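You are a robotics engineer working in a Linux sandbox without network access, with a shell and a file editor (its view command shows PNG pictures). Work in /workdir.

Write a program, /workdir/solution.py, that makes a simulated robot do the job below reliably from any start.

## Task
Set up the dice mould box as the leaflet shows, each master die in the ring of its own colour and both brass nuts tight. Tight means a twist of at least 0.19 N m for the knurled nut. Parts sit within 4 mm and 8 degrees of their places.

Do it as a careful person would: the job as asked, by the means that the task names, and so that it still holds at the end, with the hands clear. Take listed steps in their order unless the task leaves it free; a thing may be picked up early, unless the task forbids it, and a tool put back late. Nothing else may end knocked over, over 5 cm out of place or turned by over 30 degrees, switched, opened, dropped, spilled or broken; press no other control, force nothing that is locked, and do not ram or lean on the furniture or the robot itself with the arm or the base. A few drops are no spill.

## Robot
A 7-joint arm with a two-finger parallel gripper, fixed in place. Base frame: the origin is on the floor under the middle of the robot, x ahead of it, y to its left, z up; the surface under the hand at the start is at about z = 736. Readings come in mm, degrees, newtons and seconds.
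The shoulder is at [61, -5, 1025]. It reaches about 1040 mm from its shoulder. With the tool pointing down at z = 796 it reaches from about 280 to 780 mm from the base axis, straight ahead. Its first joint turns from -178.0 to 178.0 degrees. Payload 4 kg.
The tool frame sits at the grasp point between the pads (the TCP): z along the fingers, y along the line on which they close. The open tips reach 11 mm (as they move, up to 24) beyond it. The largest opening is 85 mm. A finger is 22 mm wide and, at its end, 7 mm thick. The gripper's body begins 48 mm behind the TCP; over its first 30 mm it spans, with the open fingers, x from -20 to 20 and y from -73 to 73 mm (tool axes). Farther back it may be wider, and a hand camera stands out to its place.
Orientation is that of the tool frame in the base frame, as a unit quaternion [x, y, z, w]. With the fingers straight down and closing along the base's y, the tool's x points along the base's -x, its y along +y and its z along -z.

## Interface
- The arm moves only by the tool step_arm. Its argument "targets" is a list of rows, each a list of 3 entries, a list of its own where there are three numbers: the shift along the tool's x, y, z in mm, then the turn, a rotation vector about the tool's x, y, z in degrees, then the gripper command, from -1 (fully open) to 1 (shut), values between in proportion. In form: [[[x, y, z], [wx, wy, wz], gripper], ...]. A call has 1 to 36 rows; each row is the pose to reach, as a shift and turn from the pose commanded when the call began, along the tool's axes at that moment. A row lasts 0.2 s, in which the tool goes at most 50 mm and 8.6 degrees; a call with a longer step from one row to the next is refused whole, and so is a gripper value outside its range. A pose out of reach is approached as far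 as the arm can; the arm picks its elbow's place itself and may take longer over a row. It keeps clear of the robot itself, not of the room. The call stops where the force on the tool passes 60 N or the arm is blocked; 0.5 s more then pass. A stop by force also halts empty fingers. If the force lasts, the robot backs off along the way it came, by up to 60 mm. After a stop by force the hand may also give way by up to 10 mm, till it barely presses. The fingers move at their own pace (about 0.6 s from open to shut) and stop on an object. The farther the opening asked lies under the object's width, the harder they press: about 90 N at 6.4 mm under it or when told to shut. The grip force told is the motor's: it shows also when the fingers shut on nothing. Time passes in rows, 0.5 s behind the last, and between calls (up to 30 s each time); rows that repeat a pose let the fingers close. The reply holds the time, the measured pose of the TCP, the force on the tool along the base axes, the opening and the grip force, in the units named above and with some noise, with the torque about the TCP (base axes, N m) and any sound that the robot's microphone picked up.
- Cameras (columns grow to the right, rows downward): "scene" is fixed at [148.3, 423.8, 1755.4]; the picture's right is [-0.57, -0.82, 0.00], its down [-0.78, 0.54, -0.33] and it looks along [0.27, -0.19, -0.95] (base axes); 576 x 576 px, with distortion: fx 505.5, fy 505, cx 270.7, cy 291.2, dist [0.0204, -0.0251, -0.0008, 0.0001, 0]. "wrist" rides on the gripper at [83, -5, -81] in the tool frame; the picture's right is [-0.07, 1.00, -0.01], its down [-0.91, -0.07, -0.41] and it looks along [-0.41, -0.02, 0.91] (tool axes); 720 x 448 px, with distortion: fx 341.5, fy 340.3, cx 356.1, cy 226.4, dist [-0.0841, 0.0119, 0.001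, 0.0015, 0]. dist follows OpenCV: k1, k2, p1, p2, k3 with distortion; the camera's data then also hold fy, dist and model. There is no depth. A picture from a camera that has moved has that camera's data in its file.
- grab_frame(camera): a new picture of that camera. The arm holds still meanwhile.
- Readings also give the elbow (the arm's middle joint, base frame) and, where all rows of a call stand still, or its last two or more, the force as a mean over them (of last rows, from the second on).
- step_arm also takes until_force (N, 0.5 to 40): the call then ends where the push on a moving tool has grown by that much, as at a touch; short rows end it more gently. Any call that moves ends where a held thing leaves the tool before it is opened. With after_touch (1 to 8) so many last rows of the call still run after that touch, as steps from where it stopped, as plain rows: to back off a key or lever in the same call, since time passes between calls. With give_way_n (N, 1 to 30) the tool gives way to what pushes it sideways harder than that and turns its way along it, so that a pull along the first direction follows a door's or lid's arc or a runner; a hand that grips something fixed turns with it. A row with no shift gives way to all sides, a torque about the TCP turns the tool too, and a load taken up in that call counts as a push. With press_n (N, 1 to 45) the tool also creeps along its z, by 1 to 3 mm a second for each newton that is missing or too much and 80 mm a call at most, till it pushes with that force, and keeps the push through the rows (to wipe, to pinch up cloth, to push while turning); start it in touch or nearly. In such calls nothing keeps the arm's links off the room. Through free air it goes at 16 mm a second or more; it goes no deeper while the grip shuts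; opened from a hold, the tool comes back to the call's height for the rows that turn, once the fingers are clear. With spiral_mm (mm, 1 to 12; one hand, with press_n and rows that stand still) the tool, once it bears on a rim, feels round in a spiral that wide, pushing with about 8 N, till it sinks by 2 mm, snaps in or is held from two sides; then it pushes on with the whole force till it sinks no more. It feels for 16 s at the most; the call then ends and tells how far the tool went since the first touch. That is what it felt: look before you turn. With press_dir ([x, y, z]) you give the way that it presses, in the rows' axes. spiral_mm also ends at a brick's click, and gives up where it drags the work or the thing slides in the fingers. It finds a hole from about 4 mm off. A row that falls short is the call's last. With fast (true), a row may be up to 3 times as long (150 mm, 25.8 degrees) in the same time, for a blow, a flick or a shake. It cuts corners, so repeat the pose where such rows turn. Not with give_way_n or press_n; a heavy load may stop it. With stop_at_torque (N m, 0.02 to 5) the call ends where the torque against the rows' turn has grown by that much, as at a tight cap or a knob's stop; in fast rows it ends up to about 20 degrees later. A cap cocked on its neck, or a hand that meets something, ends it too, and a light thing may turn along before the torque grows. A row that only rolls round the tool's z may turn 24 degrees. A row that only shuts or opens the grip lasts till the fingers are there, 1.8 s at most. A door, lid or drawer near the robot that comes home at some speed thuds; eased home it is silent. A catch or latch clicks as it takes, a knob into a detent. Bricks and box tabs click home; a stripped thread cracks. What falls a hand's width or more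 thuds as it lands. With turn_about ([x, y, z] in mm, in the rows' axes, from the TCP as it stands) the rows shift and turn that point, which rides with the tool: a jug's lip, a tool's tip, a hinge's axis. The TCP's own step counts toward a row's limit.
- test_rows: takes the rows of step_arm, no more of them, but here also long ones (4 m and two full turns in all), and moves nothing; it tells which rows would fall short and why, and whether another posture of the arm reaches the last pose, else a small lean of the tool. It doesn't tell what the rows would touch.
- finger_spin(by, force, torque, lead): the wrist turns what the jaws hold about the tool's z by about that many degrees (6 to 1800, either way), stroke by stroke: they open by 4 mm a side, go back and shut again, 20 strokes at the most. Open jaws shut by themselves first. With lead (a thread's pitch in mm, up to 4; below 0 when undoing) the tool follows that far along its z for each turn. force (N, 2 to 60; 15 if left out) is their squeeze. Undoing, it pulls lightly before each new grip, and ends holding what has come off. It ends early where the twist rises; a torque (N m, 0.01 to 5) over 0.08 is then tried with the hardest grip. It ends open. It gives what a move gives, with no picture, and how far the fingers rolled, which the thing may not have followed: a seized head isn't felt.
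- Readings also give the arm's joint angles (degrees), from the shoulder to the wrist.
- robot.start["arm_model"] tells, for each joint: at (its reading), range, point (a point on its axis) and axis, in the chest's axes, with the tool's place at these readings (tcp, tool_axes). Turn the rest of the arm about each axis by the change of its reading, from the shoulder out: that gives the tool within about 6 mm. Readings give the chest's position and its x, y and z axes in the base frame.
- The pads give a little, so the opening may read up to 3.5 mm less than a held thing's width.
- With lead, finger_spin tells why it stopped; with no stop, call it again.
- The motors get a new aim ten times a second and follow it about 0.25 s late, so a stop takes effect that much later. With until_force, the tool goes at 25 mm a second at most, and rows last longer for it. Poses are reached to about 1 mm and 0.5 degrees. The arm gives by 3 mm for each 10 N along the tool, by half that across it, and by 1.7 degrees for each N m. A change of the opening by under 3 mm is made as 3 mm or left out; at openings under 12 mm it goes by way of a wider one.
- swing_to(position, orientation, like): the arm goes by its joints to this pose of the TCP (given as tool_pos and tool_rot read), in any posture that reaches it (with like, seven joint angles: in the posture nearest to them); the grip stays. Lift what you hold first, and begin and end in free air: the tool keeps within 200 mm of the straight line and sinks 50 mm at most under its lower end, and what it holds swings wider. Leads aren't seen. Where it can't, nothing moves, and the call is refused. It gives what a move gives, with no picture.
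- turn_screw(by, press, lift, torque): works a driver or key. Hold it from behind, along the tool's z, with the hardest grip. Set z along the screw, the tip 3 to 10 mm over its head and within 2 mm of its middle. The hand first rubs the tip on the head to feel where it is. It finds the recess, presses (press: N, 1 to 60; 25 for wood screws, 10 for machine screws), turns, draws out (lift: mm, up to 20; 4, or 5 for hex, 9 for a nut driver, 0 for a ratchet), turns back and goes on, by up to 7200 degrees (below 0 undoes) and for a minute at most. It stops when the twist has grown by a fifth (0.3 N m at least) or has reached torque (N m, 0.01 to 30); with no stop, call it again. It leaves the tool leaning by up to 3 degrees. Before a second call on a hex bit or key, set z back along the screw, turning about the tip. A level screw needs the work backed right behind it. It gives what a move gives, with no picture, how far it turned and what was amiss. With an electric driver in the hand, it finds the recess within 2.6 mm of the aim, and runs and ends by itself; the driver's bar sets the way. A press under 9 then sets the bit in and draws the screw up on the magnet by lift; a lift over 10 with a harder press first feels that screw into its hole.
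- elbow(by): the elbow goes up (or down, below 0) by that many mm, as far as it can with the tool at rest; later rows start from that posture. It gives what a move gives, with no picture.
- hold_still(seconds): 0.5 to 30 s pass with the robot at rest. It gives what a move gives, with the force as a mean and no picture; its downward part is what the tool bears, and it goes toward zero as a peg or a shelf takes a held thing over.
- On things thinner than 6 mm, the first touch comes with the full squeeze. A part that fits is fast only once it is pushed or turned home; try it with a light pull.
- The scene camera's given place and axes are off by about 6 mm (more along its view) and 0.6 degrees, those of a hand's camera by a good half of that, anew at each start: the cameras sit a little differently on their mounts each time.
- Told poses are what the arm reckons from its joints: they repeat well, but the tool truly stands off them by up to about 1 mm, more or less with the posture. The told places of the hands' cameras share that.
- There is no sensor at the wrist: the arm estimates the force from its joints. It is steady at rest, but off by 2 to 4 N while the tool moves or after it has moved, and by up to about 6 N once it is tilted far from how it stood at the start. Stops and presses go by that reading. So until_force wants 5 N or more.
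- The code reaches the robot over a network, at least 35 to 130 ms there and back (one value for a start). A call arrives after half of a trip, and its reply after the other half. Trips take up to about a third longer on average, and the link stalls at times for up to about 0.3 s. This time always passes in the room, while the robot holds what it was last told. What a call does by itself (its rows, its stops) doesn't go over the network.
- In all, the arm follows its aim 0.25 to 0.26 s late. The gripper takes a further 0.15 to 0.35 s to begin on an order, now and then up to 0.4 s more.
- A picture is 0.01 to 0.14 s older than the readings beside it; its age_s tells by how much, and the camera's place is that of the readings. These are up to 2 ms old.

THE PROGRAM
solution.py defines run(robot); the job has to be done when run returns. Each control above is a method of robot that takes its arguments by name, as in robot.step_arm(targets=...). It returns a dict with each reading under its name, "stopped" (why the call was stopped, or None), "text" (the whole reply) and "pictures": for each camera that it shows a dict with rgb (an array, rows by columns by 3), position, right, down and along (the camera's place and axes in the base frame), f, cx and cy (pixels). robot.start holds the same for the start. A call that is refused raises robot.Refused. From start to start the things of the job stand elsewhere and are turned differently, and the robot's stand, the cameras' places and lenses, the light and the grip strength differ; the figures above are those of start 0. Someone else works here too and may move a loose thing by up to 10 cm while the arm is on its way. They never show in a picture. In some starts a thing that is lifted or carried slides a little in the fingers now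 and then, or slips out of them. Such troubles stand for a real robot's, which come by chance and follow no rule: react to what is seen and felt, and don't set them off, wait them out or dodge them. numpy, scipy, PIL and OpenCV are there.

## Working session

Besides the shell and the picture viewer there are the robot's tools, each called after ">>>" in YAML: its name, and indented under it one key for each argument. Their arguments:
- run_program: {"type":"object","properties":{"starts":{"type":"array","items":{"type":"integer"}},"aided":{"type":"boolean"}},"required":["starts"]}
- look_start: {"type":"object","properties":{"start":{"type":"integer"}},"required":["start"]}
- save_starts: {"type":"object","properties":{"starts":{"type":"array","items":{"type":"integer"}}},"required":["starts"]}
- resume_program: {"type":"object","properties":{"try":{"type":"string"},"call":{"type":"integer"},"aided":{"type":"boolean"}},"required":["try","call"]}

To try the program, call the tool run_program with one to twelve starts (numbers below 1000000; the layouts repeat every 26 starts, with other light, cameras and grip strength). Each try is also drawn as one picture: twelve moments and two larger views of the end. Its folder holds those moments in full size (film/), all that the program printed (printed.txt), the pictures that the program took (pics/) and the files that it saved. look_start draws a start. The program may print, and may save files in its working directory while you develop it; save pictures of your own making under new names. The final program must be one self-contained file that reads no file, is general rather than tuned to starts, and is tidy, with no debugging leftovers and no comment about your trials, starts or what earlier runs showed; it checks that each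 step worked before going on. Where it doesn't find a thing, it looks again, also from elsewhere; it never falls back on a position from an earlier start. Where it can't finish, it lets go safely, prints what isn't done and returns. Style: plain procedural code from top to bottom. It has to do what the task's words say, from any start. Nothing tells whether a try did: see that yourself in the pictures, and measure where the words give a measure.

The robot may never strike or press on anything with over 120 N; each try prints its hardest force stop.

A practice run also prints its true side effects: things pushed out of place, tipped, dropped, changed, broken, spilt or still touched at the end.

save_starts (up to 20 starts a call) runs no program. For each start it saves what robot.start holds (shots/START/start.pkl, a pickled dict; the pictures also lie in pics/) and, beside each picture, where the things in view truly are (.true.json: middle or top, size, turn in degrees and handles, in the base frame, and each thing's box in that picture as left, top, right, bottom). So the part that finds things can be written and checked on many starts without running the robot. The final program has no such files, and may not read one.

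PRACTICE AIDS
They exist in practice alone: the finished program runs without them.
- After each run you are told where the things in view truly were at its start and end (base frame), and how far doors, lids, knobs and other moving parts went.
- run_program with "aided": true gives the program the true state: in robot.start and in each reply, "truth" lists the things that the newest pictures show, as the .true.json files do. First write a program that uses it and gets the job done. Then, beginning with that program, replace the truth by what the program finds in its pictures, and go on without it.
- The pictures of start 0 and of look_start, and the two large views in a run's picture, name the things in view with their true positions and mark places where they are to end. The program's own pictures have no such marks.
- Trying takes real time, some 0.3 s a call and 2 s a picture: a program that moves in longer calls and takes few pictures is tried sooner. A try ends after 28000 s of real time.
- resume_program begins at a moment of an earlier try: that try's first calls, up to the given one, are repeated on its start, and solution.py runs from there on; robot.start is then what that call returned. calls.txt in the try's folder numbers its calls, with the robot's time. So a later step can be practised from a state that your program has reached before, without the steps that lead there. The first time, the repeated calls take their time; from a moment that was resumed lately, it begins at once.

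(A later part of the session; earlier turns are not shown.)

```bash
cd /workdir; ls; ls dev; wc src/*; cat src/g_nuts.py; cat src/z_run.py
```

```text
__pycache__
dev
m1.png
m2.png
m3.png
pics
runs
shots
solution.py
src
src_bak1
src_bak2
src_bak3
src_bak4
src_bak5
src_old
start0
_e.py
_gen.py
_inj.py
_res.py
a1.py
a2.py
a3.py
cam0.py
chk.py
cones.pkl
cr.py
dbg.py
ds.pkl
ds.py
e1.py
e2.py
e3.py
e4.py
e5.py
e6.py
ed.py
ends.pkl
gen.sh
h1.py
h2.py
harness.py
inj.py
k1.py
k2.py
k3.py
lib0.py
mk.sh
mont.py
n1.py
n10.py
n11.py
n12.py
n2.py
n2.sh
n3.py
n3c.py
n4.py
n5.py
n6.py
n7.py
n8.py
n9.py
nt.sh
nuts.pkl
nx.py
off.py
p1.py
p2.py
p3.py
p4.py
p5.py
p6.py
p7.py
p8.py
p9.py
pics.py
q0.pkl
q1.py
q2.py
res.py
s1.py
s2.py
sum.py
t1.py
t10.py
t11.py
t12.py
t2.py
t3.py
t4.py
t5.out
t5.py
t6.py
t7.py
t8.py
t9.py
t9a.out
t9b.out
takes.pkl
tr.sh
tw.sh
v1.py
v2.py
v3.py
v4.py
w1.py
w2.py
w3.py
w9.py
walls.pkl
x1.py
x10.py
x11.py
x12.py
x13.py
x14.py
x15.py
x16.py
x17.py
x18.py
x19.py
x2.py
x20.py
x21.py
x3.py
x4.py
x5.py
x6.py
x7.py
x8.py
x9.py
   75   712  4335 src/a_head.py
  285  1567 12313 src/b_motion.py
  334  1981 15023 src/c_camera.py
  426  3058 24274 src/d_find.py
  218  1770 12975 src/e_plan.py
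  308  1721 13959 src/f_handle.py
  101   645  4786 src/g_nuts.py
   43   283  2315 src/z_run.py
 1790 11737 89980 total


# ---------------------------------------------------------------- the nuts

def reach_nut(robot, stud):
    """Put the open fingers round the nut on a stud, with the wrist wound back; returns its gap to the frame, as felt."""
    if not track_plate(look_at(robot, on_plate([*1.1 * stud, 0, 0])[:3], 300), kit["plate"]):
        find_plate_again(robot)
    scale, top = kit["scale"], on_plate([*stud, STUD_HEIGHT - SEAT_DEPTHS["nut"] + HEIGHTS["nut"], 0])[:3]
    axes = hand(bearing(top) + STROKE / 2)
    frame = feel(robot, on_plate([np.sign(stud[0]) * GROOVE[0], WINDOW[1], FRAME_HEIGHT, 0])[:3], axes)
    foot = feel(robot, top, axes) - HEIGHTS["nut"] * scale
    say('# NOTE gap %.2f frame %.2f' % (foot - frame, frame - on_plate([0, 0, FRAME_HEIGHT, 0])[2]))
    height = foot + PAD_HEIGHTS["nut"] * scale + tip_reach(WIDTHS["nut"])
    set_jaws(robot, WIDTHS["nut"] * scale + 11)
    if lower(robot, height, force=9, pace=4) > height + 2:
        raise Setback("the fingers met something on their way to the nut")
    return foot - frame


def grip_nut(robot):
    width = set_jaws(robot, 0)
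    if abs(width - WIDTHS["nut"] * kit["scale"]) > 4:
        raise Setback("the nut is not between the fingers")
    return width


def open_round_nut(robot):
    set_jaws(robot, WIDTHS["nut"] * kit["scale"] + 9)


def run_down(robot, stud):
    """Spin a nut most of its way down to the frame; True if it was there already."""
    gap = reach_nut(robot, stud)
    angle = 360 / PITCH * (0.85 * gap - 0.45) if gap > 0.75 else 0
    strokes = int(np.ceil(angle / STROKE))
    for _ in range(strokes):
        grip_nut(robot)
        free = roll(robot, angle / strokes, angle / strokes * PITCH / 360, stop_at_torque=0.35)
        open_round_nut(robot)
        say('# NOTE stroke %.0f' % (angle / strokes), '' if free else 'STOP')
        if not free:
            break
        roll(robot, -angle / strokes)
    lift(robot, 55)
    return strokes == 0


def bear_down(robot, force):
    step(robot, np.zeros((8, 2, 3)), press_n=force)


def twist_after(robot, angle, **options):
    """Turn on by an angle, slowing toward its end, and read the twist."""
    step(robot, [(UP * part * PITCH / 360, UP * part) for part in angle * np.array([0.6, 0.9, 1])], **options)
    return arm["reading"]["torque"][2]


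def follow_plate(view, stud):
    """Bring the plate's pose up to date, by a picture of the frame, after it may have swung round a stud."""
    pivots = [on_plate([*stud, FRAME_HEIGHT, -angle]) for angle in range(0, 13, 3)]
    pose, share = max((fit([view], warmth, frame_edges, np.r_[placed(pivot, [*-stud, 0]), pivot[3:]], [2, 2, 0.3, 0, 0, 2, 0], (10, 6, 3, 2))
                       for pivot in pivots), key=lambda result: result[1])
    if share > 0.35:
        kit["plate"][[0, 1, 5]] = pose[[0, 1, 5]]
    else: say('# NOTE yaw share %.2f' % share)  #DBG


def tighten(robot, stud):
    """Turn a nut on in short steps, for one stroke at most; True once it has borne more than the twist that is asked.

    That is so when the mean of the last readings is over it by more than their noise, or when the nut's knurl forces
    the jaws apart. The hand bears down meanwhile, so that the loose plate does not swing along too soon.
    """
    reach_nut(robot, stud)
    idle = [twist_after(robot, angle) for angle in (8, -8) * 10]
    noise, yaw, turned = max(np.std(idle), 0.06), kit["plate"][5], 0
    while grip_nut(robot) > FLATS * kit["scale"] and turned < 45:
        open_round_nut(robot)
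        roll(robot, 9)
        turned += 9
    press = arm["reading"]["grip_force"] / 4.5
    bear_down(robot, press)
    widths, twists, swung, tight = [arm["reading"]["gripper_width"]], [0.0], 0.0, False
    while not tight and turned < STROKE - 10 and swung < 12:
        angle = 1 if swung > 1.5 else 3 if np.mean(twists[-2:]) > 0.12 else 8
        twists.append(twist_after(robot, angle, press_n=press) - np.mean(idle))
        widths.append(arm["reading"]["gripper_width"])
        follow_plate(snapshot(robot), stud)
        turned, swung = turned + angle, wrap(yaw - kit["plate"][5])
        doubt = (3 if swung < 6 else 1) * noise
        tight = widths[-1] > min(widths) + 0.7 or any(np.mean(twists[-count:]) > TIGHT + doubt * np.sqrt(2 / count + 1 / len(idle))
                                                      for count in range(3, len(twists)))
        say('# twist %.0f %.2f' % (turned, twists[-1]), '%.0f' % swung if swung > 1 else '')
    say('# NOTE tight', tight, turned, swung, 'idle %.2f %.2f' % (np.mean(idle), np.std(idle)), 'press %.0f' % press, widths[0], min(widths), widths[-1])
    if tight and swung < 1.5:
        twist_after(robot, 5, press_n=press)
    bear_down(robot, 1)
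    open_round_nut(robot)
    lift(robot, 55)
    return bool(tight)


# ---------------------------------------------------------------- the job

def fitting(places):
    return [(f"fitting the {kind} die" if kind in DICE else f"fitting a {kind}", fit_part, kind, place) for kind, place in places]


def steps():
    """The leaflet's steps in their order, as name, action and arguments.

    The dice and cones are checked, and put right if need be, till the frame covers them. Both nuts are run
    down before either is tightened, since a nut that is tightened alone lifts the frame's other end.
    """
    inside = fitting([(colour, [*SOCKETS[kit["rings"].index(colour)], -SEAT_DEPTHS["die"], 0]) for colour in DICE] +
                     [("cone", [*hole, -SEAT_DEPTHS["cone"], 0]) for hole in CONE_HOLES])
    walls = [(kind, [x, y, WALL_HEIGHT / 2 - SEAT_DEPTHS[kind], yaw]) for kind, x, y, yaw in GROOVES]
    to_do = list(inside)
    for item in fitting(walls + [("frame", [0, 0, FRAME_HEIGHT, 0])]):
        to_do += [("checking the dice and cones", review)] + inside + [item]
    to_do += fitting([("nut", [*stud, STUD_HEIGHT - SEAT_DEPTHS["nut"], 0]) for stud in STUDS])
    return to_do + [(name, action, stud) for name, action in (("running a nut down", run_down), ("tightening a nut", tighten)) for stud in STUDS]


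def run(robot):
    learn_arm(robot.start)
    scene = robot.start["pictures"]["scene"]
    middle = scene["position"] + np.array(scene["along"]) * (ROUGH_TABLE - scene["position"][2]) / scene["along"][2]
    kit.clear()
    kit.update(table=ROUGH_TABLE, middle=middle, scale=1.0, tallest=0.0, off_mat=np.zeros((0, 3)),
               loose=[], fitted=[], doubtful=[], surveys=0, misses=0, reviewed=False)
    if not persist(robot, "finding the kit", survey):
        print("Nothing is done: the mould plate was not found.")
        return
    say('# kit', kit['plate'], arm['mount_error'], kit['rings'], *['\n#  %s %s %.2f' % (p['kind'], p['pose'][:2], p['fitness']) for p in kit['loose']])
    to_do = steps()
    while to_do and persist(robot, *to_do[0]):
        to_do.pop(0)
    persist(robot, "clearing the hand", look_at, kit["plate"][:3], 330)
    if to_do:
        print("Not done: " + ", ".join(dict.fromkeys(item[0] for item in to_do if not is_fitted(item[-1]))))
    else:
        print("The mould box is set up and both nuts are tight.")
```

```bash
cd /workdir; cat src/a_head.py src/b_motion.py; cat dev/mk.sh dev/dbg.py dev/res.py; cat dev/x19.py dev/x20.py
```

```text
"""Sets up the dice mould box: dice, register cones, walls, clamp frame, nuts.

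Lengths are in mm and angles in degrees. The kit's measures are nominal; its
scale, all places and the hand camera's mounting error are measured on the spot.
A pose is [x, y, z, roll, pitch, yaw, scale].
"""
from contextlib import suppress
from functools import lru_cache
from itertools import product

import cv2
import numpy as np
from scipy.ndimage import gaussian_filter1d
from scipy.optimize import least_squares, linear_sum_assignment
from scipy.spatial import cKDTree
from scipy.spatial.transform import Rotation

UP = np.array([0.0, 0.0, 1.0])
LEVEL = np.eye(3)
arm = {}   # the last reading, the commanded pose and opening, what is held, the arm's measures
kit = {}   # what is known of the things on the table

# Half lengths and half widths, places on the plate, and heights.
PLATE = np.array([128.0, 68.0])
GROOVE = np.array([90.35, 52.4])
FRAME = np.array([126.0, 61.0])
WINDOW = np.array([84.0, 46.0])
RACK = np.array([102.3, 85.0])
WALLS = {"long wall": np.array([92.5, 2.5, 28.0]), "short wall": np.array([49.5, 2.5, 28.0])}
SOCKETS = np.array([[36, 19], [0, 19], [-36, 19], [54, -20], [18, -20], [-18, -20], [-54, -20]], float)
CONE_HOLES = np.array([[77, 39], [-77, 39], [77, -39], [-77, -39]], float)
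STUDS = np.array([[114, 0], [-114, 0]], float)
GROOVES = (("long wall", 0, GROOVE[1], 0), ("long wall", 0, -GROOVE[1], 0), ("short wall", GROOVE[0], 0, 90), ("short wall", -GROOVE[0], 0, 90))
SLOTS = (("long wall", -63.0), ("long wall", -21.0), ("short wall", 21.0), ("short wall", 63.0))
PLATE_THICKNESS, RACK_THICKNESS, FRAME_THICKNESS = 18.0, 16.0, 8.0
STUD_HEIGHT, WALL_HEIGHT, FRAME_HEIGHT, SLOT_DEPTH = 66.0, 56.0, 54.0, 12.0

# The round parts: hue range and least saturation; radius and height along the body that is gripped and along the rest.
DICE = ("purple", "blue", "pink", "green", "yellow", "orange", "red")
HUES = {"purple": (248, 298, 0.3), "blue": (205, 246, 0.42), "pink": (300, 345, 0.22), "green": (72, 150, 0.3),
        "yellow": (34, 70, 0.4), "orange": (12, 35, 0.45), "red": (346, 371, 0.28), "nut": (34, 70, 0.4)}
PROFILES = {"die": (((9.5, 0), (11, 1.5), (11, 14)), ((3, 15), (9.5, 26), (9.5, 34), (3, 41))),
            "cone": (((5.4, 0), (6, 0.6), (6, 16), (3, 22)),),
            "nut": (((13.8, 8), (13.8, 19)), ((8, 0), (8, 8)))}
HEIGHTS = {"purple": 43.0, "blue": 41.7, "pink": 40.5, "green": 40.5, "yellow": 42.5, "orange": 44.0, "red": 34.5,
           "cone": 22.0, "nut": 18.7}
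RESTING_PITCHES = {"die": (0, 90), "cone": (0, 90, 180), "nut": (0, 50, 90, 180)}
COUNTS = {"die": 1, "cone": 4, "nut": 2, "long wall": 2, "short wall": 2, "frame": 1}
LOOKALIKES = ("yellow", "nut")

# For each shape: its width in the jaws, the lines along which the pads can bear on it, how far above its underside
# they stay while it is fitted, and how deep it goes into its seat.
WIDTHS = {"die": 22.0, "cone": 12.0, "nut": 26.5, "long wall": 5.0, "short wall": 5.0, "frame": 12.0}
HANDLES = {"die": [((0, 0, 0), (0, 0, 14))], "cone": [((0, 0, 0), (0, 0, 16))], "nut": [((0, 0, 8), (0, 0, 18.5))],
           "long wall": [((x, 0, 8), (x, 0, 28)) for x in (0, 35, -35, 70, -70)],
           "short wall": [((x, 0, 8), (x, 0, 28)) for x in (19, -19, 36, -36)],
           "frame": [((0, y, 0), (0, y, 12)) for y in (-54, 54)]}
PAD_HEIGHTS = {"die": 5.0, "cone": 5.0, "nut": 8.5, "long wall": 36.0, "short wall": 38.0, "frame": 9.5}
SEAT_DEPTHS = {"die": 6.0, "cone": 6.0, "nut": 6.0, "long wall": 10.0, "short wall": 10.0, "frame": 20.0}

ROUGH_TABLE = 740.0    # the table's height till it is measured
CREDIBLE = 0.55        # how well the pictures have to bear out a round part
SHORTFALL = 2.8        # a part that is this near to the bottom of its seat is surely in it
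CLEAR_HEIGHT = 145.0   # the tool travels this far above the table
DRAG = 32.0            # how far a part is drawn along at a time
POLE = 88.0            # how far the arm can turn to the left before it meets the camera's pole
STROKE = 288.0         # one turn of the wrist
PITCH = 1.0            # of the studs
FLATS = 25.7           # a nut reads narrower than this when the flats of its knurl lie on the pads
ATTEMPTS = 24          # at each step
TIGHT = 0.19           # N m


class Setback(Exception):
    """A step did not work out."""


# ---------------------------------------------------------------- poses and shapes

def wrap(angle, period=360):
    return (angle + period / 2) % period - period / 2


def turn(rotvec):
    return cv2.Rodrigues(np.radians(np.asarray(rotvec, float)))[0]


def along(heading):
    return turn([0, 0, heading])[:, 0]


def azimuth(vector):
    return np.degrees(np.arctan2(vector[1], vector[0]))


def axes_of(pose):
    return turn([0, 0, pose[5]]) @ turn([pose[3], pose[4], 0])


def pose_from(origin, axes):
    _, _, z, w = Rotation.from_matrix(axes).as_quat()
    yaw = wrap(2 * azimuth([w, z]))
    return np.r_[origin, Rotation.from_matrix(turn([0, 0, -yaw]) @ axes).as_rotvec(degrees=True)[:2], yaw, kit["scale"]]


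def upright(pose):
    return axes_of(pose)[2, 2] > 0.95


def placed(pose, points):
    return np.asarray(points, float) * pose[6] @ axes_of(pose).T + pose[:3]


def on_plate(place):
    """The pose of a place, [x, y, z, yaw], on the plate."""
    return np.r_[placed(kit["plate"], place[:3]), 0, 0, kit["plate"][5] + place[3], kit["scale"]]


def pose_of(part):
    return on_plate(part["place"]) if "place" in part else part["pose"]


def shape_of(kind):
    return "die" if kind in DICE else kind


def is_round(kind):
    return shape_of(kind) in PROFILES


def lookalikes(kind):
    return LOOKALIKES if kind in LOOKALIKES else (kind,)


def block(low, high, step=(5, 5, 14)):
    """Points that fill a box."""
    ticks = [np.linspace(a, b, int(np.ceil((b - a) / gap)) + 1) for a, b, gap in zip(low, high, step)]
    return np.stack(np.meshgrid(*ticks), -1).reshape(-1, 3)


def box_corners(low, high):
    return np.array([[x, y, z] for x in (low[0], high[0]) for y in (low[1], high[1]) for z in (low[2], high[2])], float)


def circle_edges(centre, radius, height=0.0, count=24):
    """Points along a circle and its outward normals, as rows of six."""
    angles = np.arange(count) * 2 * np.pi / count
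    normals = np.c_[np.cos(angles), np.sin(angles), np.zeros(count)]
    return np.c_[normals * radius + [centre[0], centre[1], height], normals]


def rectangle_edges(half, step=4.0):
    xs, ys = (np.linspace(3 - size, size - 3, max(int(2 * size / step), 5)) for size in half)
    return np.array([[sign * half[0], y, 0, sign, 0, 0] for sign in (1, -1) for y in ys] +
                    [[x, sign * half[1], 0, 0, sign, 0] for sign in (1, -1) for x in xs], float)


def turned_body(profile):
    return np.vstack([circle_edges((0, 0), radius, height, 48)[:, :3] for radius, height in profile])


@lru_cache(maxsize=None)
def pieces(kind):
    """A part as convex clouds of points. Its origin is the middle of a wall, of the frame's top face or of a round part's foot."""
    if kind in WALLS:
        return [block(-WALLS[kind], WALLS[kind], (5, 5, 7))]
    if kind == "frame":
        half = [block((WINDOW[0], -FRAME[1], -FRAME_THICKNESS), (*FRAME, 0)),
                block((-WINDOW[0], WINDOW[1], -FRAME_THICKNESS), (WINDOW[0], FRAME[1], 0)), block((-25, 48, 0), (25, 60, 12))]
        return half + [piece * [-1, -1, 1] for piece in half]
    return [turned_body(profile) for profile in PROFILES[shape_of(kind)]]


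def body(kind, pose):
    return placed(pose, np.vstack(pieces(kind)))


# ---------------------------------------------------------------- the arm

def hand(heading, tilt=0.0):
    """Tool axes with the camera on the side of heading and the fingers swung that way by tilt."""
    return turn([0, 0, heading]) @ turn([0, -tilt, 0]) @ np.diag([1.0, -1.0, -1.0])


def heading_of(axes):
    return azimuth(axes[:, 1]) + 90


def tilt_of(axes):
    return azimuth([-axes[2, 2], axes[2, 0]])


def bearing(point):
    return azimuth(point[:3] - arm["shoulder"])


def tool_pose():
    reading = arm["reading"]
    return np.array(reading["tool_pos"], float), Rotation.from_quat(reading["tool_rot"]).as_matrix()


def tip_reach(opening):
    """How far the finger tips stand beyond the TCP."""
    return np.sqrt(57.0 ** 2 - (opening / 2 - 6) ** 2) - 33


def hand_boxes(opening):
    """Boxes round the fingers (the first six), the gripper's body and the camera, in tool axes."""
    tip, half = tip_reach(opening), opening / 2
    boxes = []
    for width, inner, outer, front, back in ((11, 0, 7.5, 0, 38), (8, 0, 14, 9, 46), (20, -4, 33, 46, 75)):
        boxes.append(([-width, half + inner, tip - back], [width, half + outer, tip - front]))
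        boxes.append(([-width, -half - outer, tip - back], [width, -half - inner, tip - front]))
    boxes += [([-20, -73, -78], [20, 73, -48]), ([-48, -65, -260], [48, 65, -70]), ([40, -35, -150], [112, 35, -65])]
    return np.array(boxes, float)


def learn_arm(start):
    model = start["arm_model"]
    points = np.array(model["point"]) + start["chest position"]
    chain = np.array([points[1], points[3], points[5], np.add(model["tcp"], start["chest position"])])
    arm.update(reading=start, opening=85.0, held=None, mount_error=np.zeros(6), mount_doubt=6.0, balance=np.ones(3),
               limits=np.array(model["range"]), shoulder=np.r_[points[0, :2], points[1, 2]],
               links=np.linalg.norm(np.diff(chain, axis=0), axis=1))
    arm["aim"] = position, axes = tool_pose()
    picture = start["pictures"]["wrist"]
    arm["focal"] = picture["f"]
    arm["camera"] = axes.T @ (picture["position"] - position)
    arm["camera_axes"] = axes.T @ np.array([picture["right"], picture["down"], picture["along"]]).T


def posture(position, axes, spare=8):
    """Elbow-up joint angles for a tool pose, or None if it is out of easy reach."""
    upper, fore, palm = arm["links"]
    wrist = position - palm * axes[:, 2]
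    offset = wrist - arm["shoulder"]
    span = np.linalg.norm(offset)
    if not abs(upper - fore) + spare < span < upper + fore - spare:
        return None
    elbow = np.arccos((span ** 2 - upper ** 2 - fore ** 2) / (2 * upper * fore))
    lean = np.arccos(offset[2] / span) - np.arctan2(fore * np.sin(elbow), upper + fore * np.cos(elbow))
    forearm = turn([0, 0, bearing(wrist)]) @ turn([0, np.degrees(lean + elbow), 0])
    rest = forearm.T @ axes @ turn([0, 0, 180])
    joints = np.r_[bearing(wrist), np.degrees([lean, 0, elbow, -np.arctan2(rest[1, 2], rest[0, 2]),
                                               np.arccos(rest[2, 2]), -np.arctan2(rest[2, 1], -rest[2, 0])])]
    inside = (joints > arm["limits"][:, 0] + spare / 2) & (joints < arm["limits"][:, 1] - spare / 2)
    return joints if inside.all() and joints[0] < POLE - spare and joints[5] > spare + 4 and abs(joints[6]) < 168 - spare else None


def take_reading(reading, aim):
    """Note the reply to a move; True if the move reached its aim."""
    arm["reading"] = reading
    arrived = not reading["stopped"] and "out of reach" not in reading["text"]
    arm["aim"] = aim if arrived else tool_pose()
    if arm["held"] and reading["gripper_width"] < arm["held"]["width"] - 3 and \
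            (reading["grip_force"] < 5 or reading["gripper_width"] < 2):
        kit["doubtful"].append(held_pose()[:3])
        arm["held"] = None
        raise Setback("it slipped out of the fingers")
    return arrived


def held_pose():
    position, axes = tool_pose()
    return pose_from(position + axes @ arm["held"]["origin"], axes @ arm["held"]["axes"])


def step(robot, moves, **options):
    """One step_arm call with these shifts and turns along the tool's axes; True if it ran to its end."""
    position, axes = arm["aim"]
    grip = float(np.clip(1 - arm["opening"] / 42.5, -1, 1))
    rows = [[shift.tolist(), twist.tolist(), grip] for shift, twist in np.array(moves, float)]
    return take_reading(robot.step_arm(targets=rows, **options), (position + axes @ rows[-1][0], axes @ turn(rows[-1][1])))


def glide(robot, position, axes=None, pace=30.0, **options):
    """Straight move, by pace mm a row; True if it ran to its end."""
    while True:
        origin, old_axes = arm["aim"]
        shift = old_axes.T @ (position - origin)
        twist = np.zeros(3) if axes is None else Rotation.from_matrix(old_axes.T @ axes).as_rotvec(degrees=True)
        count = int(max(np.linalg.norm(shift) / pace, np.linalg.norm(twist) / 8)) + 1
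        arrived = step(robot, [(shift * row / count, twist * row / count) for row in range(1, min(count, 36) + 1)], **options)
        if count <= 36 or not arrived:
            return arrived


def lower(robot, height, force, pace):
    """Go straight down to this height or till the tool meets something; returns the height that it got to."""
    position, axes = arm["aim"]
    glide(robot, np.r_[position[:2], height], pace=pace, until_force=force)
    arm["aim"] = np.r_[position[:2], arm["aim"][0][2]], axes
    return tool_pose()[0][2]


def lift(robot, by, pace=20.0):
    glide(robot, arm["aim"][0] + UP * by, pace=pace)


def roll(robot, angle, sink=0.0, pace=23.0, **options):
    """Turn about the tool's own axis (clockwise from above) and sink along it; True if it ran to its end."""
    parts = np.linspace(0, 1, int(abs(angle) / pace) + 2)[1:]
    return step(robot, [(UP * sink * part, UP * angle * part) for part in parts], **options)


def set_jaws(robot, opening):
    arm["opening"] = max(opening, 0.0)
    roll(robot, 0)
    return arm["reading"]["gripper_width"]


def swing(robot, position, axes, splits=2):
    """Move by the joints into the elbow-up posture; a swing that is refused is made in two halves, or at last in a straight line."""
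    joints = posture(position, axes, 2)
    if joints is not None:
        with suppress(robot.Refused):
            return take_reading(robot.swing_to(position=position.tolist(), like=joints.tolist(),
                                               orientation=Rotation.from_matrix(axes).as_quat().tolist()), (position, axes))
    say('# NOTE refused swing', joints)
    if joints is None or not splits:
        return glide(robot, position, axes)
    middle = (arm["aim"][0] + position) / 2
    side, tilt = np.mean([(wrap(heading_of(way) - bearing(place)), tilt_of(way)) for place, way in (arm["aim"], (position, axes))], axis=0)
    halfway = hand(bearing(middle) + side, max(tilt, 0))
    return swing(robot, raised(middle, halfway, 0), halfway, splits - 1) and swing(robot, position, axes, splits - 1)


def raised(position, axes, level):
    """The place above position at that level, shifted in or out as far as the reach demands."""
    above = np.r_[position[:2], max(position[2], level)]
    places = (above + along(bearing(position)) * shift for shift in sorted(range(-200, 200, 5), key=abs))
    return next((place for place in places if posture(place, axes, 4) is not None), above)


def clear_level():
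    """The height at which the empty hand passes over everything, also over a wall that has been stood on end."""
    return max(kit["table"] + CLEAR_HEIGHT, kit["tallest"] + 50)


def travel(robot, position, axes):
    """Go up clear of everything on the table, across, and down to the pose.

    A hand that changes its tilt sags and swings wide on the way, so one that carries something tilts by stages once it is across.
    """
    start, old_axes = arm["aim"]
    level, stages = clear_level() + min(70 * np.linalg.norm(axes[:, 2] - old_axes[:, 2]), 50), []
    if arm["held"]:
        change = tilt_of(axes) - tilt_of(old_axes)
        stages = [axes @ turn([0, -rest, 0]) for rest in np.linspace(change, 0, int(abs(change) / 22) + 1)[:-1]]
        cloud = (body(arm["held"]["part"]["kind"], held_pose()) - start) @ old_axes
        level = kit["table"] + CLEAR_HEIGHT - 30 - min(-30, *((cloud @ way[2]).min() for way in [old_axes, axes] + stages))
        level += min(70 * np.linalg.norm((stages + [axes])[0][:, 2] - old_axes[:, 2]), 50)
    risen, above = raised(start, old_axes, level), raised(position, axes, level)
    arrived = start[2] > level - 5 or glide(robot, risen) or swing(robot, risen, old_axes, 0)
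    for way in [way for way in stages if posture(above, way, 4) is not None] + [axes]:
        arrived = arrived and swing(robot, above, way)
    care = dict(until_force=20) if arm["held"] or position[2] < kit["table"] + CLEAR_HEIGHT - 21 else {}
    if not (arrived and (np.allclose(above, position) or glide(robot, position, axes, **care))):
        kit["off_mat"] = np.vstack([kit["off_mat"], position])
        raise Setback("the arm did not get there")
cd /workdir; cat src/[a-z]_*.py $1 dev/dbg.py > solution.py; python3 dev/chk.py


# ---- development wrapper: logs calls and pictures
import pickle,time,traceback
np.set_printoptions(precision=2,suppress=True,linewidth=170)
LOG=[];OUT=[]
def say(*a): OUT.append(' '.join(str(x) for x in a))
def ht(R): return np.degrees([np.arctan2(R[0,1],-R[1,1]),np.arctan2(R[2,0],-R[2,2]),R[2,1]])
class Spy:
    def __init__(s,r): s.r=r;s.start=r.start;s.Refused=r.Refused;s.n=0
    def __getattr__(s,name):
        def call(**k):
            r=globals().get('inject',lambda *a:0)(s,name,k) or getattr(s.r,name)(**k);s.n+=1
            st='/'.join(f.name for f in traceback.extract_stack()[:-1] if f.name in globals() and f.name not in('run','main','step','swing','snapshot','job','persist','fit_part','glide','travel'))
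            if name=='grab_frame':
                import copy
                LOG.append((st,r,arm['reading'],copy.deepcopy({a:b for a,b in arm.items() if a!='reading'}),copy.deepcopy(kit),s.n));say(s.n,'PIC',len(LOG)-1,st)
            elif 'tool_pos' in r:
                R=Rotation.from_quat(r['tool_rot']).as_matrix()
                extra=[l for l in r['text'].split('\n') if l.split(':')[0] not in ('clock','tool_pos','tool_rot','force','torque','gripper_width','grip_force','joint angles','elbow','chest position','chest axes','truth','mean force') and not l.startswith('joints allow')]
                say(s.n,name[:5],st,{a:b for a,b in k.items() if a not in('targets','position','orientation','like')} or '','t',r['clock'],'p',*r['tool_pos'],'h',*ht(R).round(1),'F',*r['force'],'T',*r['torque'],'w',r['gripper_width'],r['grip_force'],*extra)
            return r
        return call
job=run
def run(robot):
    t=time.time()
    try: job(Spy(robot))
    finally:
        pickle.dump(LOG,open('log.pkl','wb'));open('trace.txt','w').write('\n'.join(OUT)+'\n');print('real',round(time.time()-t))
# usage: res.py run pic file  -> solution.py with the state of that picture embedded; call restore(robot) first
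import sys,pickle,base64,subprocess
L=pickle.load(open(f'/workdir/runs/{sys.argv[1]}/log.pkl','rb'));e=L[int(sys.argv[2])]
blob=base64.b64encode(pickle.dumps((e[3],e[4]))).decode()
open('/workdir/dev/_res.py','w').write(open(sys.argv[3]).read()+(open('/workdir/dev/inj.py').read()+sys.argv[4]+'\n' if sys.argv[4] else '')+f'''

def restore(robot):
    import pickle,base64
    a,k=pickle.loads(base64.b64decode({blob!r}));arm.update(a);kit.update(k)
    arm['reading']=robot.hold_still(seconds=0.5)
    kit.setdefault('misses',0);kit.setdefault('margins',250)
    if 'tallest' not in kit:
        g=block((-400,-1000,kit['table']),(1100,1000,kit['table']),(10,10,1));kit.update(reviewed=True,tallest=0.,off_mat=g[cKDTree(kit['mat']).query(g)[0]>70])
        for p in kit['loose']:
            if p['kind'] in WALLS: p['pose'][2]+=28*kit['scale']
''')
subprocess.run(['sh','/workdir/dev/mk.sh','dev/_res.py']);print('resume at call',e[5])
_steps=steps
def undo(robot,stud):
    reach_nut(robot,stud);roll(robot,250)
    for i in range(5):
        if grip_nut(robot) <= FLATS * kit["scale"]: break
        open_round_nut(robot);roll(robot, 9)
    grip_nut(robot);press = arm["reading"]["grip_force"] / 4.5;bear_down(robot, press);t=0
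    for a in [3]*8+[8]*18:
        t+=a;say('# twist %.0f %.2f'%(t,twist_after(robot,-a,press_n=press)))
    bear_down(robot,1);open_round_nut(robot);lift(robot,55)
def steps(): return [s for s in _steps() if s[1] is not review and not (s[1] is fit_part and shape_of(s[2]) in('die','cone'))]+[('undo',undo,s) for s in STUDS]
ATTEMPTS=8
def reach(robot,stud):
    r=look_at(robot, kit['plate'][:3], 300);r=robot.r.grab_frame(camera='wrist')['truth'][0];robot.n+=1
    kit['plate'][:2]=r['centre'][:2];kit['plate'][5]+=wrap(r['yaw']-kit['plate'][5],180);track_plate(snapshot(robot), kit["plate"])
    scale, top = kit["scale"], on_plate([*stud, STUD_HEIGHT - SEAT_DEPTHS["nut"] + HEIGHTS["nut"]-2, 0])[:3]
    axes = hand(bearing(top) + STROKE / 2)
    foot = feel(robot, top, axes) - HEIGHTS["nut"] * scale
    gap=foot-on_plate([0, 0, FRAME_HEIGHT, 0])[2];say('# NOTE gap %.2f'%gap)
    set_jaws(robot, WIDTHS["nut"] * scale + 11)
    lower(robot, foot + PAD_HEIGHTS["nut"] * scale + tip_reach(WIDTHS["nut"]), force=9, pace=4)
    return gap

def unturn(robot,press):
    t=0
    for a in [3]*8+[8]*18:
        t+=a;say('# twist %.0f %.2f'%(t,twist_after(robot,-a,press_n=press)))
    bear_down(robot,1);open_round_nut(robot);lift(robot,55)
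def undo(robot,stud):
    reach(robot,stud);roll(robot,250)
    for i in range(5):
        if grip_nut(robot) <= FLATS * kit["scale"]: break
        open_round_nut(robot);roll(robot, 9)
    grip_nut(robot);press = arm["reading"]["grip_force"] / 4.5;bear_down(robot, press);unturn(robot,press)
def run(robot):
    restore(robot);arm['aim']=tool_pose()
    if arm['reading']['grip_force']>20: arm['opening']=0.;return unturn(robot,15)
    for s in STUDS: undo(robot,s)
```

```bash
cd /workdir; ls runs | tr '\n' ' '; echo; grep -l "finge" runs/*/trace.txt | head -20; cat dev/nt.sh dev/n2.sh dev/n11.py dev/n12.py
```

```text
003_start3 004_start0 005_start0 006_start0 007_start1 007_start2 008_start0 009_start0 010_start0 011_start0 012_start0 013_start0 014_start0 016_start0 016_start3 016_start6 017_start3 018_start3 019_start3 020_start101 020_start102 020_start103 020_start104 020_start105 020_start106 020_start108 020_start109 022_start101 022_start102 022_start103 022_start104 022_start106 022_start108 022_start109 022_start110 022_start111 022_start112 023_start103 023_start106 023_start108 023_start112 025_start101 025_start103 025_start106 025_start108 025_start109 026_start104 027_start104 028_start200 028_start201 028_start202 028_start203 028_start204 028_start205 028_start206 028_start207 029_start202 032_start204 033_start103 033_start109 033_start201 033_start204 033_start205 034_start109 034_start204 034_start205 035_start104 035_start201 035_start204 036_start201 037_start201 038_start204 039_start204 040_start201 040_start300 040_start301 040_start302 041_start400 041_start401 041_start402 041_start403 041_start404 041_start405 041_start406 041_start407 041_start408 041_start409 041_start410 041_start411 042_start201 043_start401 043_start407 044_start104 045_start104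 045_start204 045_start400 045_start404 045_start405 046_start401 047_start401 048_start401 049_start104 049_start400 049_start401 049_start405 049_start406 049_start409 050_start401 
runs/009_start0/trace.txt
runs/010_start0/trace.txt
runs/020_start102/trace.txt
runs/020_start104/trace.txt
runs/020_start106/trace.txt
runs/022_start102/trace.txt
runs/022_start103/trace.txt
runs/022_start104/trace.txt
runs/022_start106/trace.txt
runs/022_start108/trace.txt
runs/022_start109/trace.txt
runs/022_start111/trace.txt
runs/022_start112/trace.txt
runs/023_start103/trace.txt
runs/023_start106/trace.txt
runs/025_start109/trace.txt
runs/026_start104/trace.txt
runs/027_start104/trace.txt
runs/028_start200/trace.txt
runs/028_start201/trace.txt
grep -hE '^# (twist|NOTE (gap|stroke|tight|yaw)|SETBACK)' /workdir/runs/$1/trace.txt | sed -E 's/# twist //; s/# NOTE (gap|tight)/\n\1/; s/# NOTE //;s/([0-9]\.[0-9]{2})[0-9]+/\1/g' | tr '\n' '|' | sed 's/||/\n/g' | sed 's/ |/|/g; s/ 0\././g; s/ -0\./-./g' | cut -c1-${2:-700}; echo
sh /workdir/dev/nt.sh $1 2500 | grep -v "SETBACK" | sed -E 's/\|(-?[0-9]+) ?(-?1?\.[0-9]+)/ \1:\2/g; s/ +w2/w/g; s/ +s([0-9])/s\1/g; s/yaw \[.*//; s/\|stroke//g' | awk -v n=${2:-400} '{ if (length($0)>n+40) print substr($0,1,22) " ... " substr($0,length($0)-n); else print }'
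import sys,re,glob,numpy as np
for f in sorted(sum([glob.glob(f'/workdir/runs/{p}*/trace.txt') for p in sys.argv[1:]],[])):
    nuts=[];cur=None;grip=False;last=None;pend=None
    for l in open(f):
        if '##  undo' in l: break
        m=re.match(r'\d+ step_ (\S+) .*?t \S+ p (\S+) (\S+) (\S+) h (\S+) .* T \S+ \S+ (\S+) w (\S+) (\S+)',l)
        if l.startswith('# NOTE gap') and 'stud' not in l:
            t=l.split();g=float(t[3]);fr=float(t[5]) if len(t)>5 else 0
            cur=next((n for n in nuts if np.linalg.norm(n['p']-p)<60),None)
            if cur is None: cur=dict(p=p,feet=[],rot=0,T=[],fr=[],w=[]);nuts.append(cur)
            cur['feet'].append((cur['rot'],g+fr));cur['fr'].append(fr)
        if not m: continue
        p=np.array([float(m[2]),float(m[3])]);h=float(m[5])
        if cur and 20<float(m[7])<29 and float(m[8])>25 and 'set_jaws' not in m[1] and ('roll' in m[1] or 'twist_after' in m[1]) and np.linalg.norm(cur['p']-p)<40:
            cur['rot']+=(last-h+20)%360-20;cur['T'].append(float(m[6]))
        last=h
    for n in nuts:
        F=np.array(n['feet']);lev=np.median(n['fr'][:3])
        if len(F)<3: continue
        k=np.polyfit(F[:,0]/360,F[:,1],1);end=np.mean(F[1:,1]-(n['rot']-F[1:,0])/360)
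        print(f.split('/')[3],'start %.2f turns %.2f slope %.2f end %.2f level %.2f rel %.2f maxT %.2f'%(F[0,1],n['rot']/360,k[0],end,lev,end-lev,max(n['T'])))
import sys,re,glob,numpy as np
for f in sys.argv[1:]:
    Z=[];out={}
    for l in open(f'/workdir/runs/{f}/trace.txt'):
        m=re.match(r"\d+ step_ \S*feel/lower \{'until_force': 12\} t \S+ p (\S+) (\S+) (\S+) .* F \S+ \S+ (\S+) T",l)
        if m: Z.append([float(x) for x in m.groups()])
        if l.startswith('# NOTE gap') and 'first' not in l:
            k=next((k for k in out if np.hypot(k[0]-Z[-1][0],k[1]-Z[-1][1])<80),(int(Z[-1][0]),int(Z[-1][1])))
            out.setdefault(k,[]).append('%.1f'%Z[-1][2]+('/%.1f'%Z[-2][2] if 'frame' in l else 's' if 'stud' in l else ''))
    for k,v in out.items(): print(f,k,*v[:9])
```

```bash
cd /workdir; python3 dev/n11.py 041 043 045 | cut -c1-200
```

```text
041_start400 start 4.92 turns 5.11 slope -0.98 end -0.12 level -0.19 rel 0.07 maxT 0.52
041_start400 start 5.12 turns 5.58 slope -0.99 end -0.36 level -0.29 rel -0.07 maxT 0.39
041_start401 start 5.93 turns 6.33 slope -0.98 end -0.30 level -0.24 rel -0.06 maxT 0.58
041_start401 start 6.03 turns 6.37 slope -0.95 end -0.09 level -0.14 rel 0.05 maxT 1.38
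041_start402 start 4.52 turns 5.25 slope -1.00 end -0.67 level -0.24 rel -0.43 maxT 0.70
041_start402 start 4.72 turns 5.09 slope -0.99 end -0.35 level -0.34 rel -0.01 maxT 0.65
041_start403 start 5.68 turns 5.93 slope -0.95 end 0.02 level 0.20 rel -0.18 maxT 0.62
041_start403 start 5.78 turns 6.33 slope -0.92 end -0.12 level 0.10 rel -0.22 maxT 0.77
041_start404 start 5.57 turns 5.88 slope -0.98 end -0.26 level -0.33 rel 0.07 maxT 0.55
041_start404 start 5.77 turns 6.11 slope -0.99 end -0.25 level -0.23 rel -0.02 maxT 0.57
041_start405 start 5.33 turns 5.22 slope -0.96 end 0.28 level 0.18 rel 0.10 maxT 0.49
041_start405 start 5.63 turns 5.63 slope -1.00 end 0.03 level 0.28 rel -0.25 maxT 0.91
041_start406 start 4.76 turns 6.05 slope -0.94 end -0.96 level -0.97 rel 0.01 maxT 0.48
041_start406 start 4.96 turns 6.17 slope -0.95 end -0.98 level -0.97 rel -0.01 maxT 0.41
041_start407 start 4.61 turns 5.34 slope -0.94 end -0.47 level -0.18 rel -0.29 maxT 0.69
041_start407 start 4.81 turns 5.27 slope -0.91 end -0.07 level -0.08 rel 0.01 maxT 1.78
041_start408 start 4.60 turns 5.31 slope -0.93 end -0.41 level -0.36 rel -0.05 maxT 0.33
041_start408 start 4.50 turns 5.60 slope -0.89 end -0.60 level -0.46 rel -0.14 maxT 0.54
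041_start409 start 6.09 turns 6.63 slope -0.88 end 0.20 level 0.32 rel -0.12 maxT 0.58
041_start409 start 6.49 turns 6.84 slope -0.91 end 0.16 level 0.22 rel -0.06 maxT 0.49
041_start410 start 4.63 turns 5.08 slope -0.98 end -0.34 level -0.16 rel -0.18 maxT 0.64
041_start410 start 5.13 turns 5.40 slope -1.02 end -0.38 level -0.26 rel -0.12 maxT 1.51
041_start411 start 6.02 turns 6.01 slope -1.01 end -0.06 level -0.03 rel -0.03 maxT 0.38
041_start411 start 6.02 turns 6.11 slope -0.99 end -0.03 level 0.17 rel -0.20 maxT 1.10
043_start401 start 5.82 turns 6.42 slope -0.94 end -0.30 level 0.00 rel -0.30 maxT 1.17
043_start401 start 6.22 turns 6.37 slope -0.95 end 0.12 level 0.00 rel 0.12 maxT 1.32
043_start407 start 4.41 turns 5.23 slope -0.91 end -0.52 level 0.00 rel -0.52 maxT 1.56
045_start104 start 5.40 turns 6.10 slope -0.96 end -0.48 level -0.38 rel -0.10 maxT 0.54
045_start104 start 5.70 turns 6.16 slope -0.95 end -0.19 level -0.18 rel -0.01 maxT 0.72
045_start204 start 4.62 turns 4.83 slope -0.98 end -0.13 level -0.05 rel -0.08 maxT 0.32
045_start204 start 4.62 turns 5.28 slope -0.93 end -0.36 level -0.15 rel -0.21 maxT 0.47
045_start400 start 5.04 turns 5.09 slope -0.94 end 0.17 level 0.18 rel -0.01 maxT 0.52
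045_start400 start 5.24 turns 5.58 slope -0.96 end -0.13 level 0.08 rel -0.21 maxT 0.39
045_start404 start 4.98 turns 5.91 slope -0.94 end -0.64 level -0.46 rel -0.18 maxT 0.54
045_start404 start 5.58 turns 5.98 slope -1.02 end -0.51 level -0.46 rel -0.05 maxT 0.65
045_start405 start 5.14 turns 5.23 slope -0.95 end 0.14 level 0.08 rel 0.06 maxT 0.36
045_start405 start 5.34 turns 5.30 slope -0.96 end 0.24 level 0.28 rel -0.04 maxT 0.98
```

```bash
cd /workdir; grep -hE "^[0-9]+ finge" runs/*/trace.txt | cut -c1-420 | head -30; grep -lE "^[0-9]+ finge" runs/*/trace.txt; grep -c finger_spin runs/*/calls.txt | grep -v ":0"
```

```text
137 finge  {'by': 1800, 'force': 20, 'torque': 0.25, 'lead': 1} t 215.8 p 593.4 150.0 839.5 h 15.9 -0.0 0.1 F 1.6 -1.3 1.0 T 0.04 0.15 0.18 w 25.3 86.4 fingers rolled: 0.0 strokes: 0 stopped: the grip shut on nothing
156 finge  {'by': 1800, 'force': 20, 'torque': 0.25, 'lead': 1} t 313.1 p 380.8 119.1 835.0 h -93.1 0.0 0.2 F 0.9 0.1 1.4 T -0.09 0.02 0.04 w 12.8 0.0 fingers rolled: 473.0 strokes: 9
158 finge  {'by': 1800, 'force': 20, 'torque': 0.25, 'lead': 1} t 385.0 p 381.0 119.5 836.0 h -103.4 -0.3 0.4 F 1.2 -1.7 0.3 T 0.12 0.01 0.03 w 12.8 0.1 fingers rolled: 550.0 strokes: 8
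160 finge  {'by': 1800, 'force': 20, 'torque': 0.25, 'lead': 1} t 467.2 p 381.4 118.7 835.3 h -77.4 -0.4 0.4 F -0.1 0.0 -0.5 T -0.08 -0.2 0.09 w 12.8 0.2 fingers rolled: 293.0 strokes: 9 stopped: the twist at the wrist rose to the torque asked for
4 finge  {'by': 720, 'force': 20, 'torque': 0.25, 'lead': 1} t 272.8 p 593.0 149.2 834.8 h -164.1 0.1 0.2 F 0.9 -1.4 -0.7 T 0.05 -0.06 0.12 w 37.6 0.1 fingers rolled: 720.0 strokes: 5
6 finge  {'by': 720, 'force': 20, 'torque': 0.25, 'lead': 1} t 332.1 p 593.5 150.4 834.4 h -164.3 -0.6 -0.1 F 0.3 -1.3 0.6 T -0.01 0.04 -0.01 w 36.3 0.1 fingers rolled: 720.0 strokes: 5
8 finge  {'by': 720, 'force': 20, 'torque': 0.25, 'lead': 1} t 392.3 p 592.7 152.0 834.0 h -164.2 -0.6 -0.9 F 1.9 -2.0 0.5 T 0.16 0.2 0.01 w 37.2 0.0 fingers rolled: 720.0 strokes: 5
10 finge  {'by': 720, 'force': 20, 'torque': 0.25, 'lead': 1} t 450.9 p 593.7 152.0 832.6 h -164.6 -0.6 -0.9 F 1.4 -0.8 0.6 T 0.07 -0.05 0.06 w 35.2 0.1 fingers rolled: 720.0 strokes: 5
92 finge  {'by': 720, 'force': 20, 'torque': 0.3, 'lead': 1} t 873.3 p 523.2 313.9 833.3 h -25.1 -0.3 0.3 F -1.0 -0.9 -1.8 T 0.07 -0.29 -0.06 w 38.1 0.1 fingers rolled: 720.0 strokes: 5
93 finge  {'by': 720, 'force': 20, 'torque': 0.3, 'lead': 1} t 903.3 p 523.4 314.9 833.3 h -111.3 0.4 -0.2 F -0.5 -1.0 -0.9 T 0.04 -0.12 -0.17 w 37.5 0.1 fingers rolled: 285.0 strokes: 4 stopped: the twist at the wrist rose to the torque asked for
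runs/009_start0/trace.txt
runs/010_start0/trace.txt
runs/037_start201/trace.txt
runs/009_start0/calls.txt:4
runs/010_start0/calls.txt:5
runs/011_start0/calls.txt:1
runs/012_start0/calls.txt:1
runs/013_start0/calls.txt:1
runs/014_start0/calls.txt:1
runs/037_start201/calls.txt:2
```

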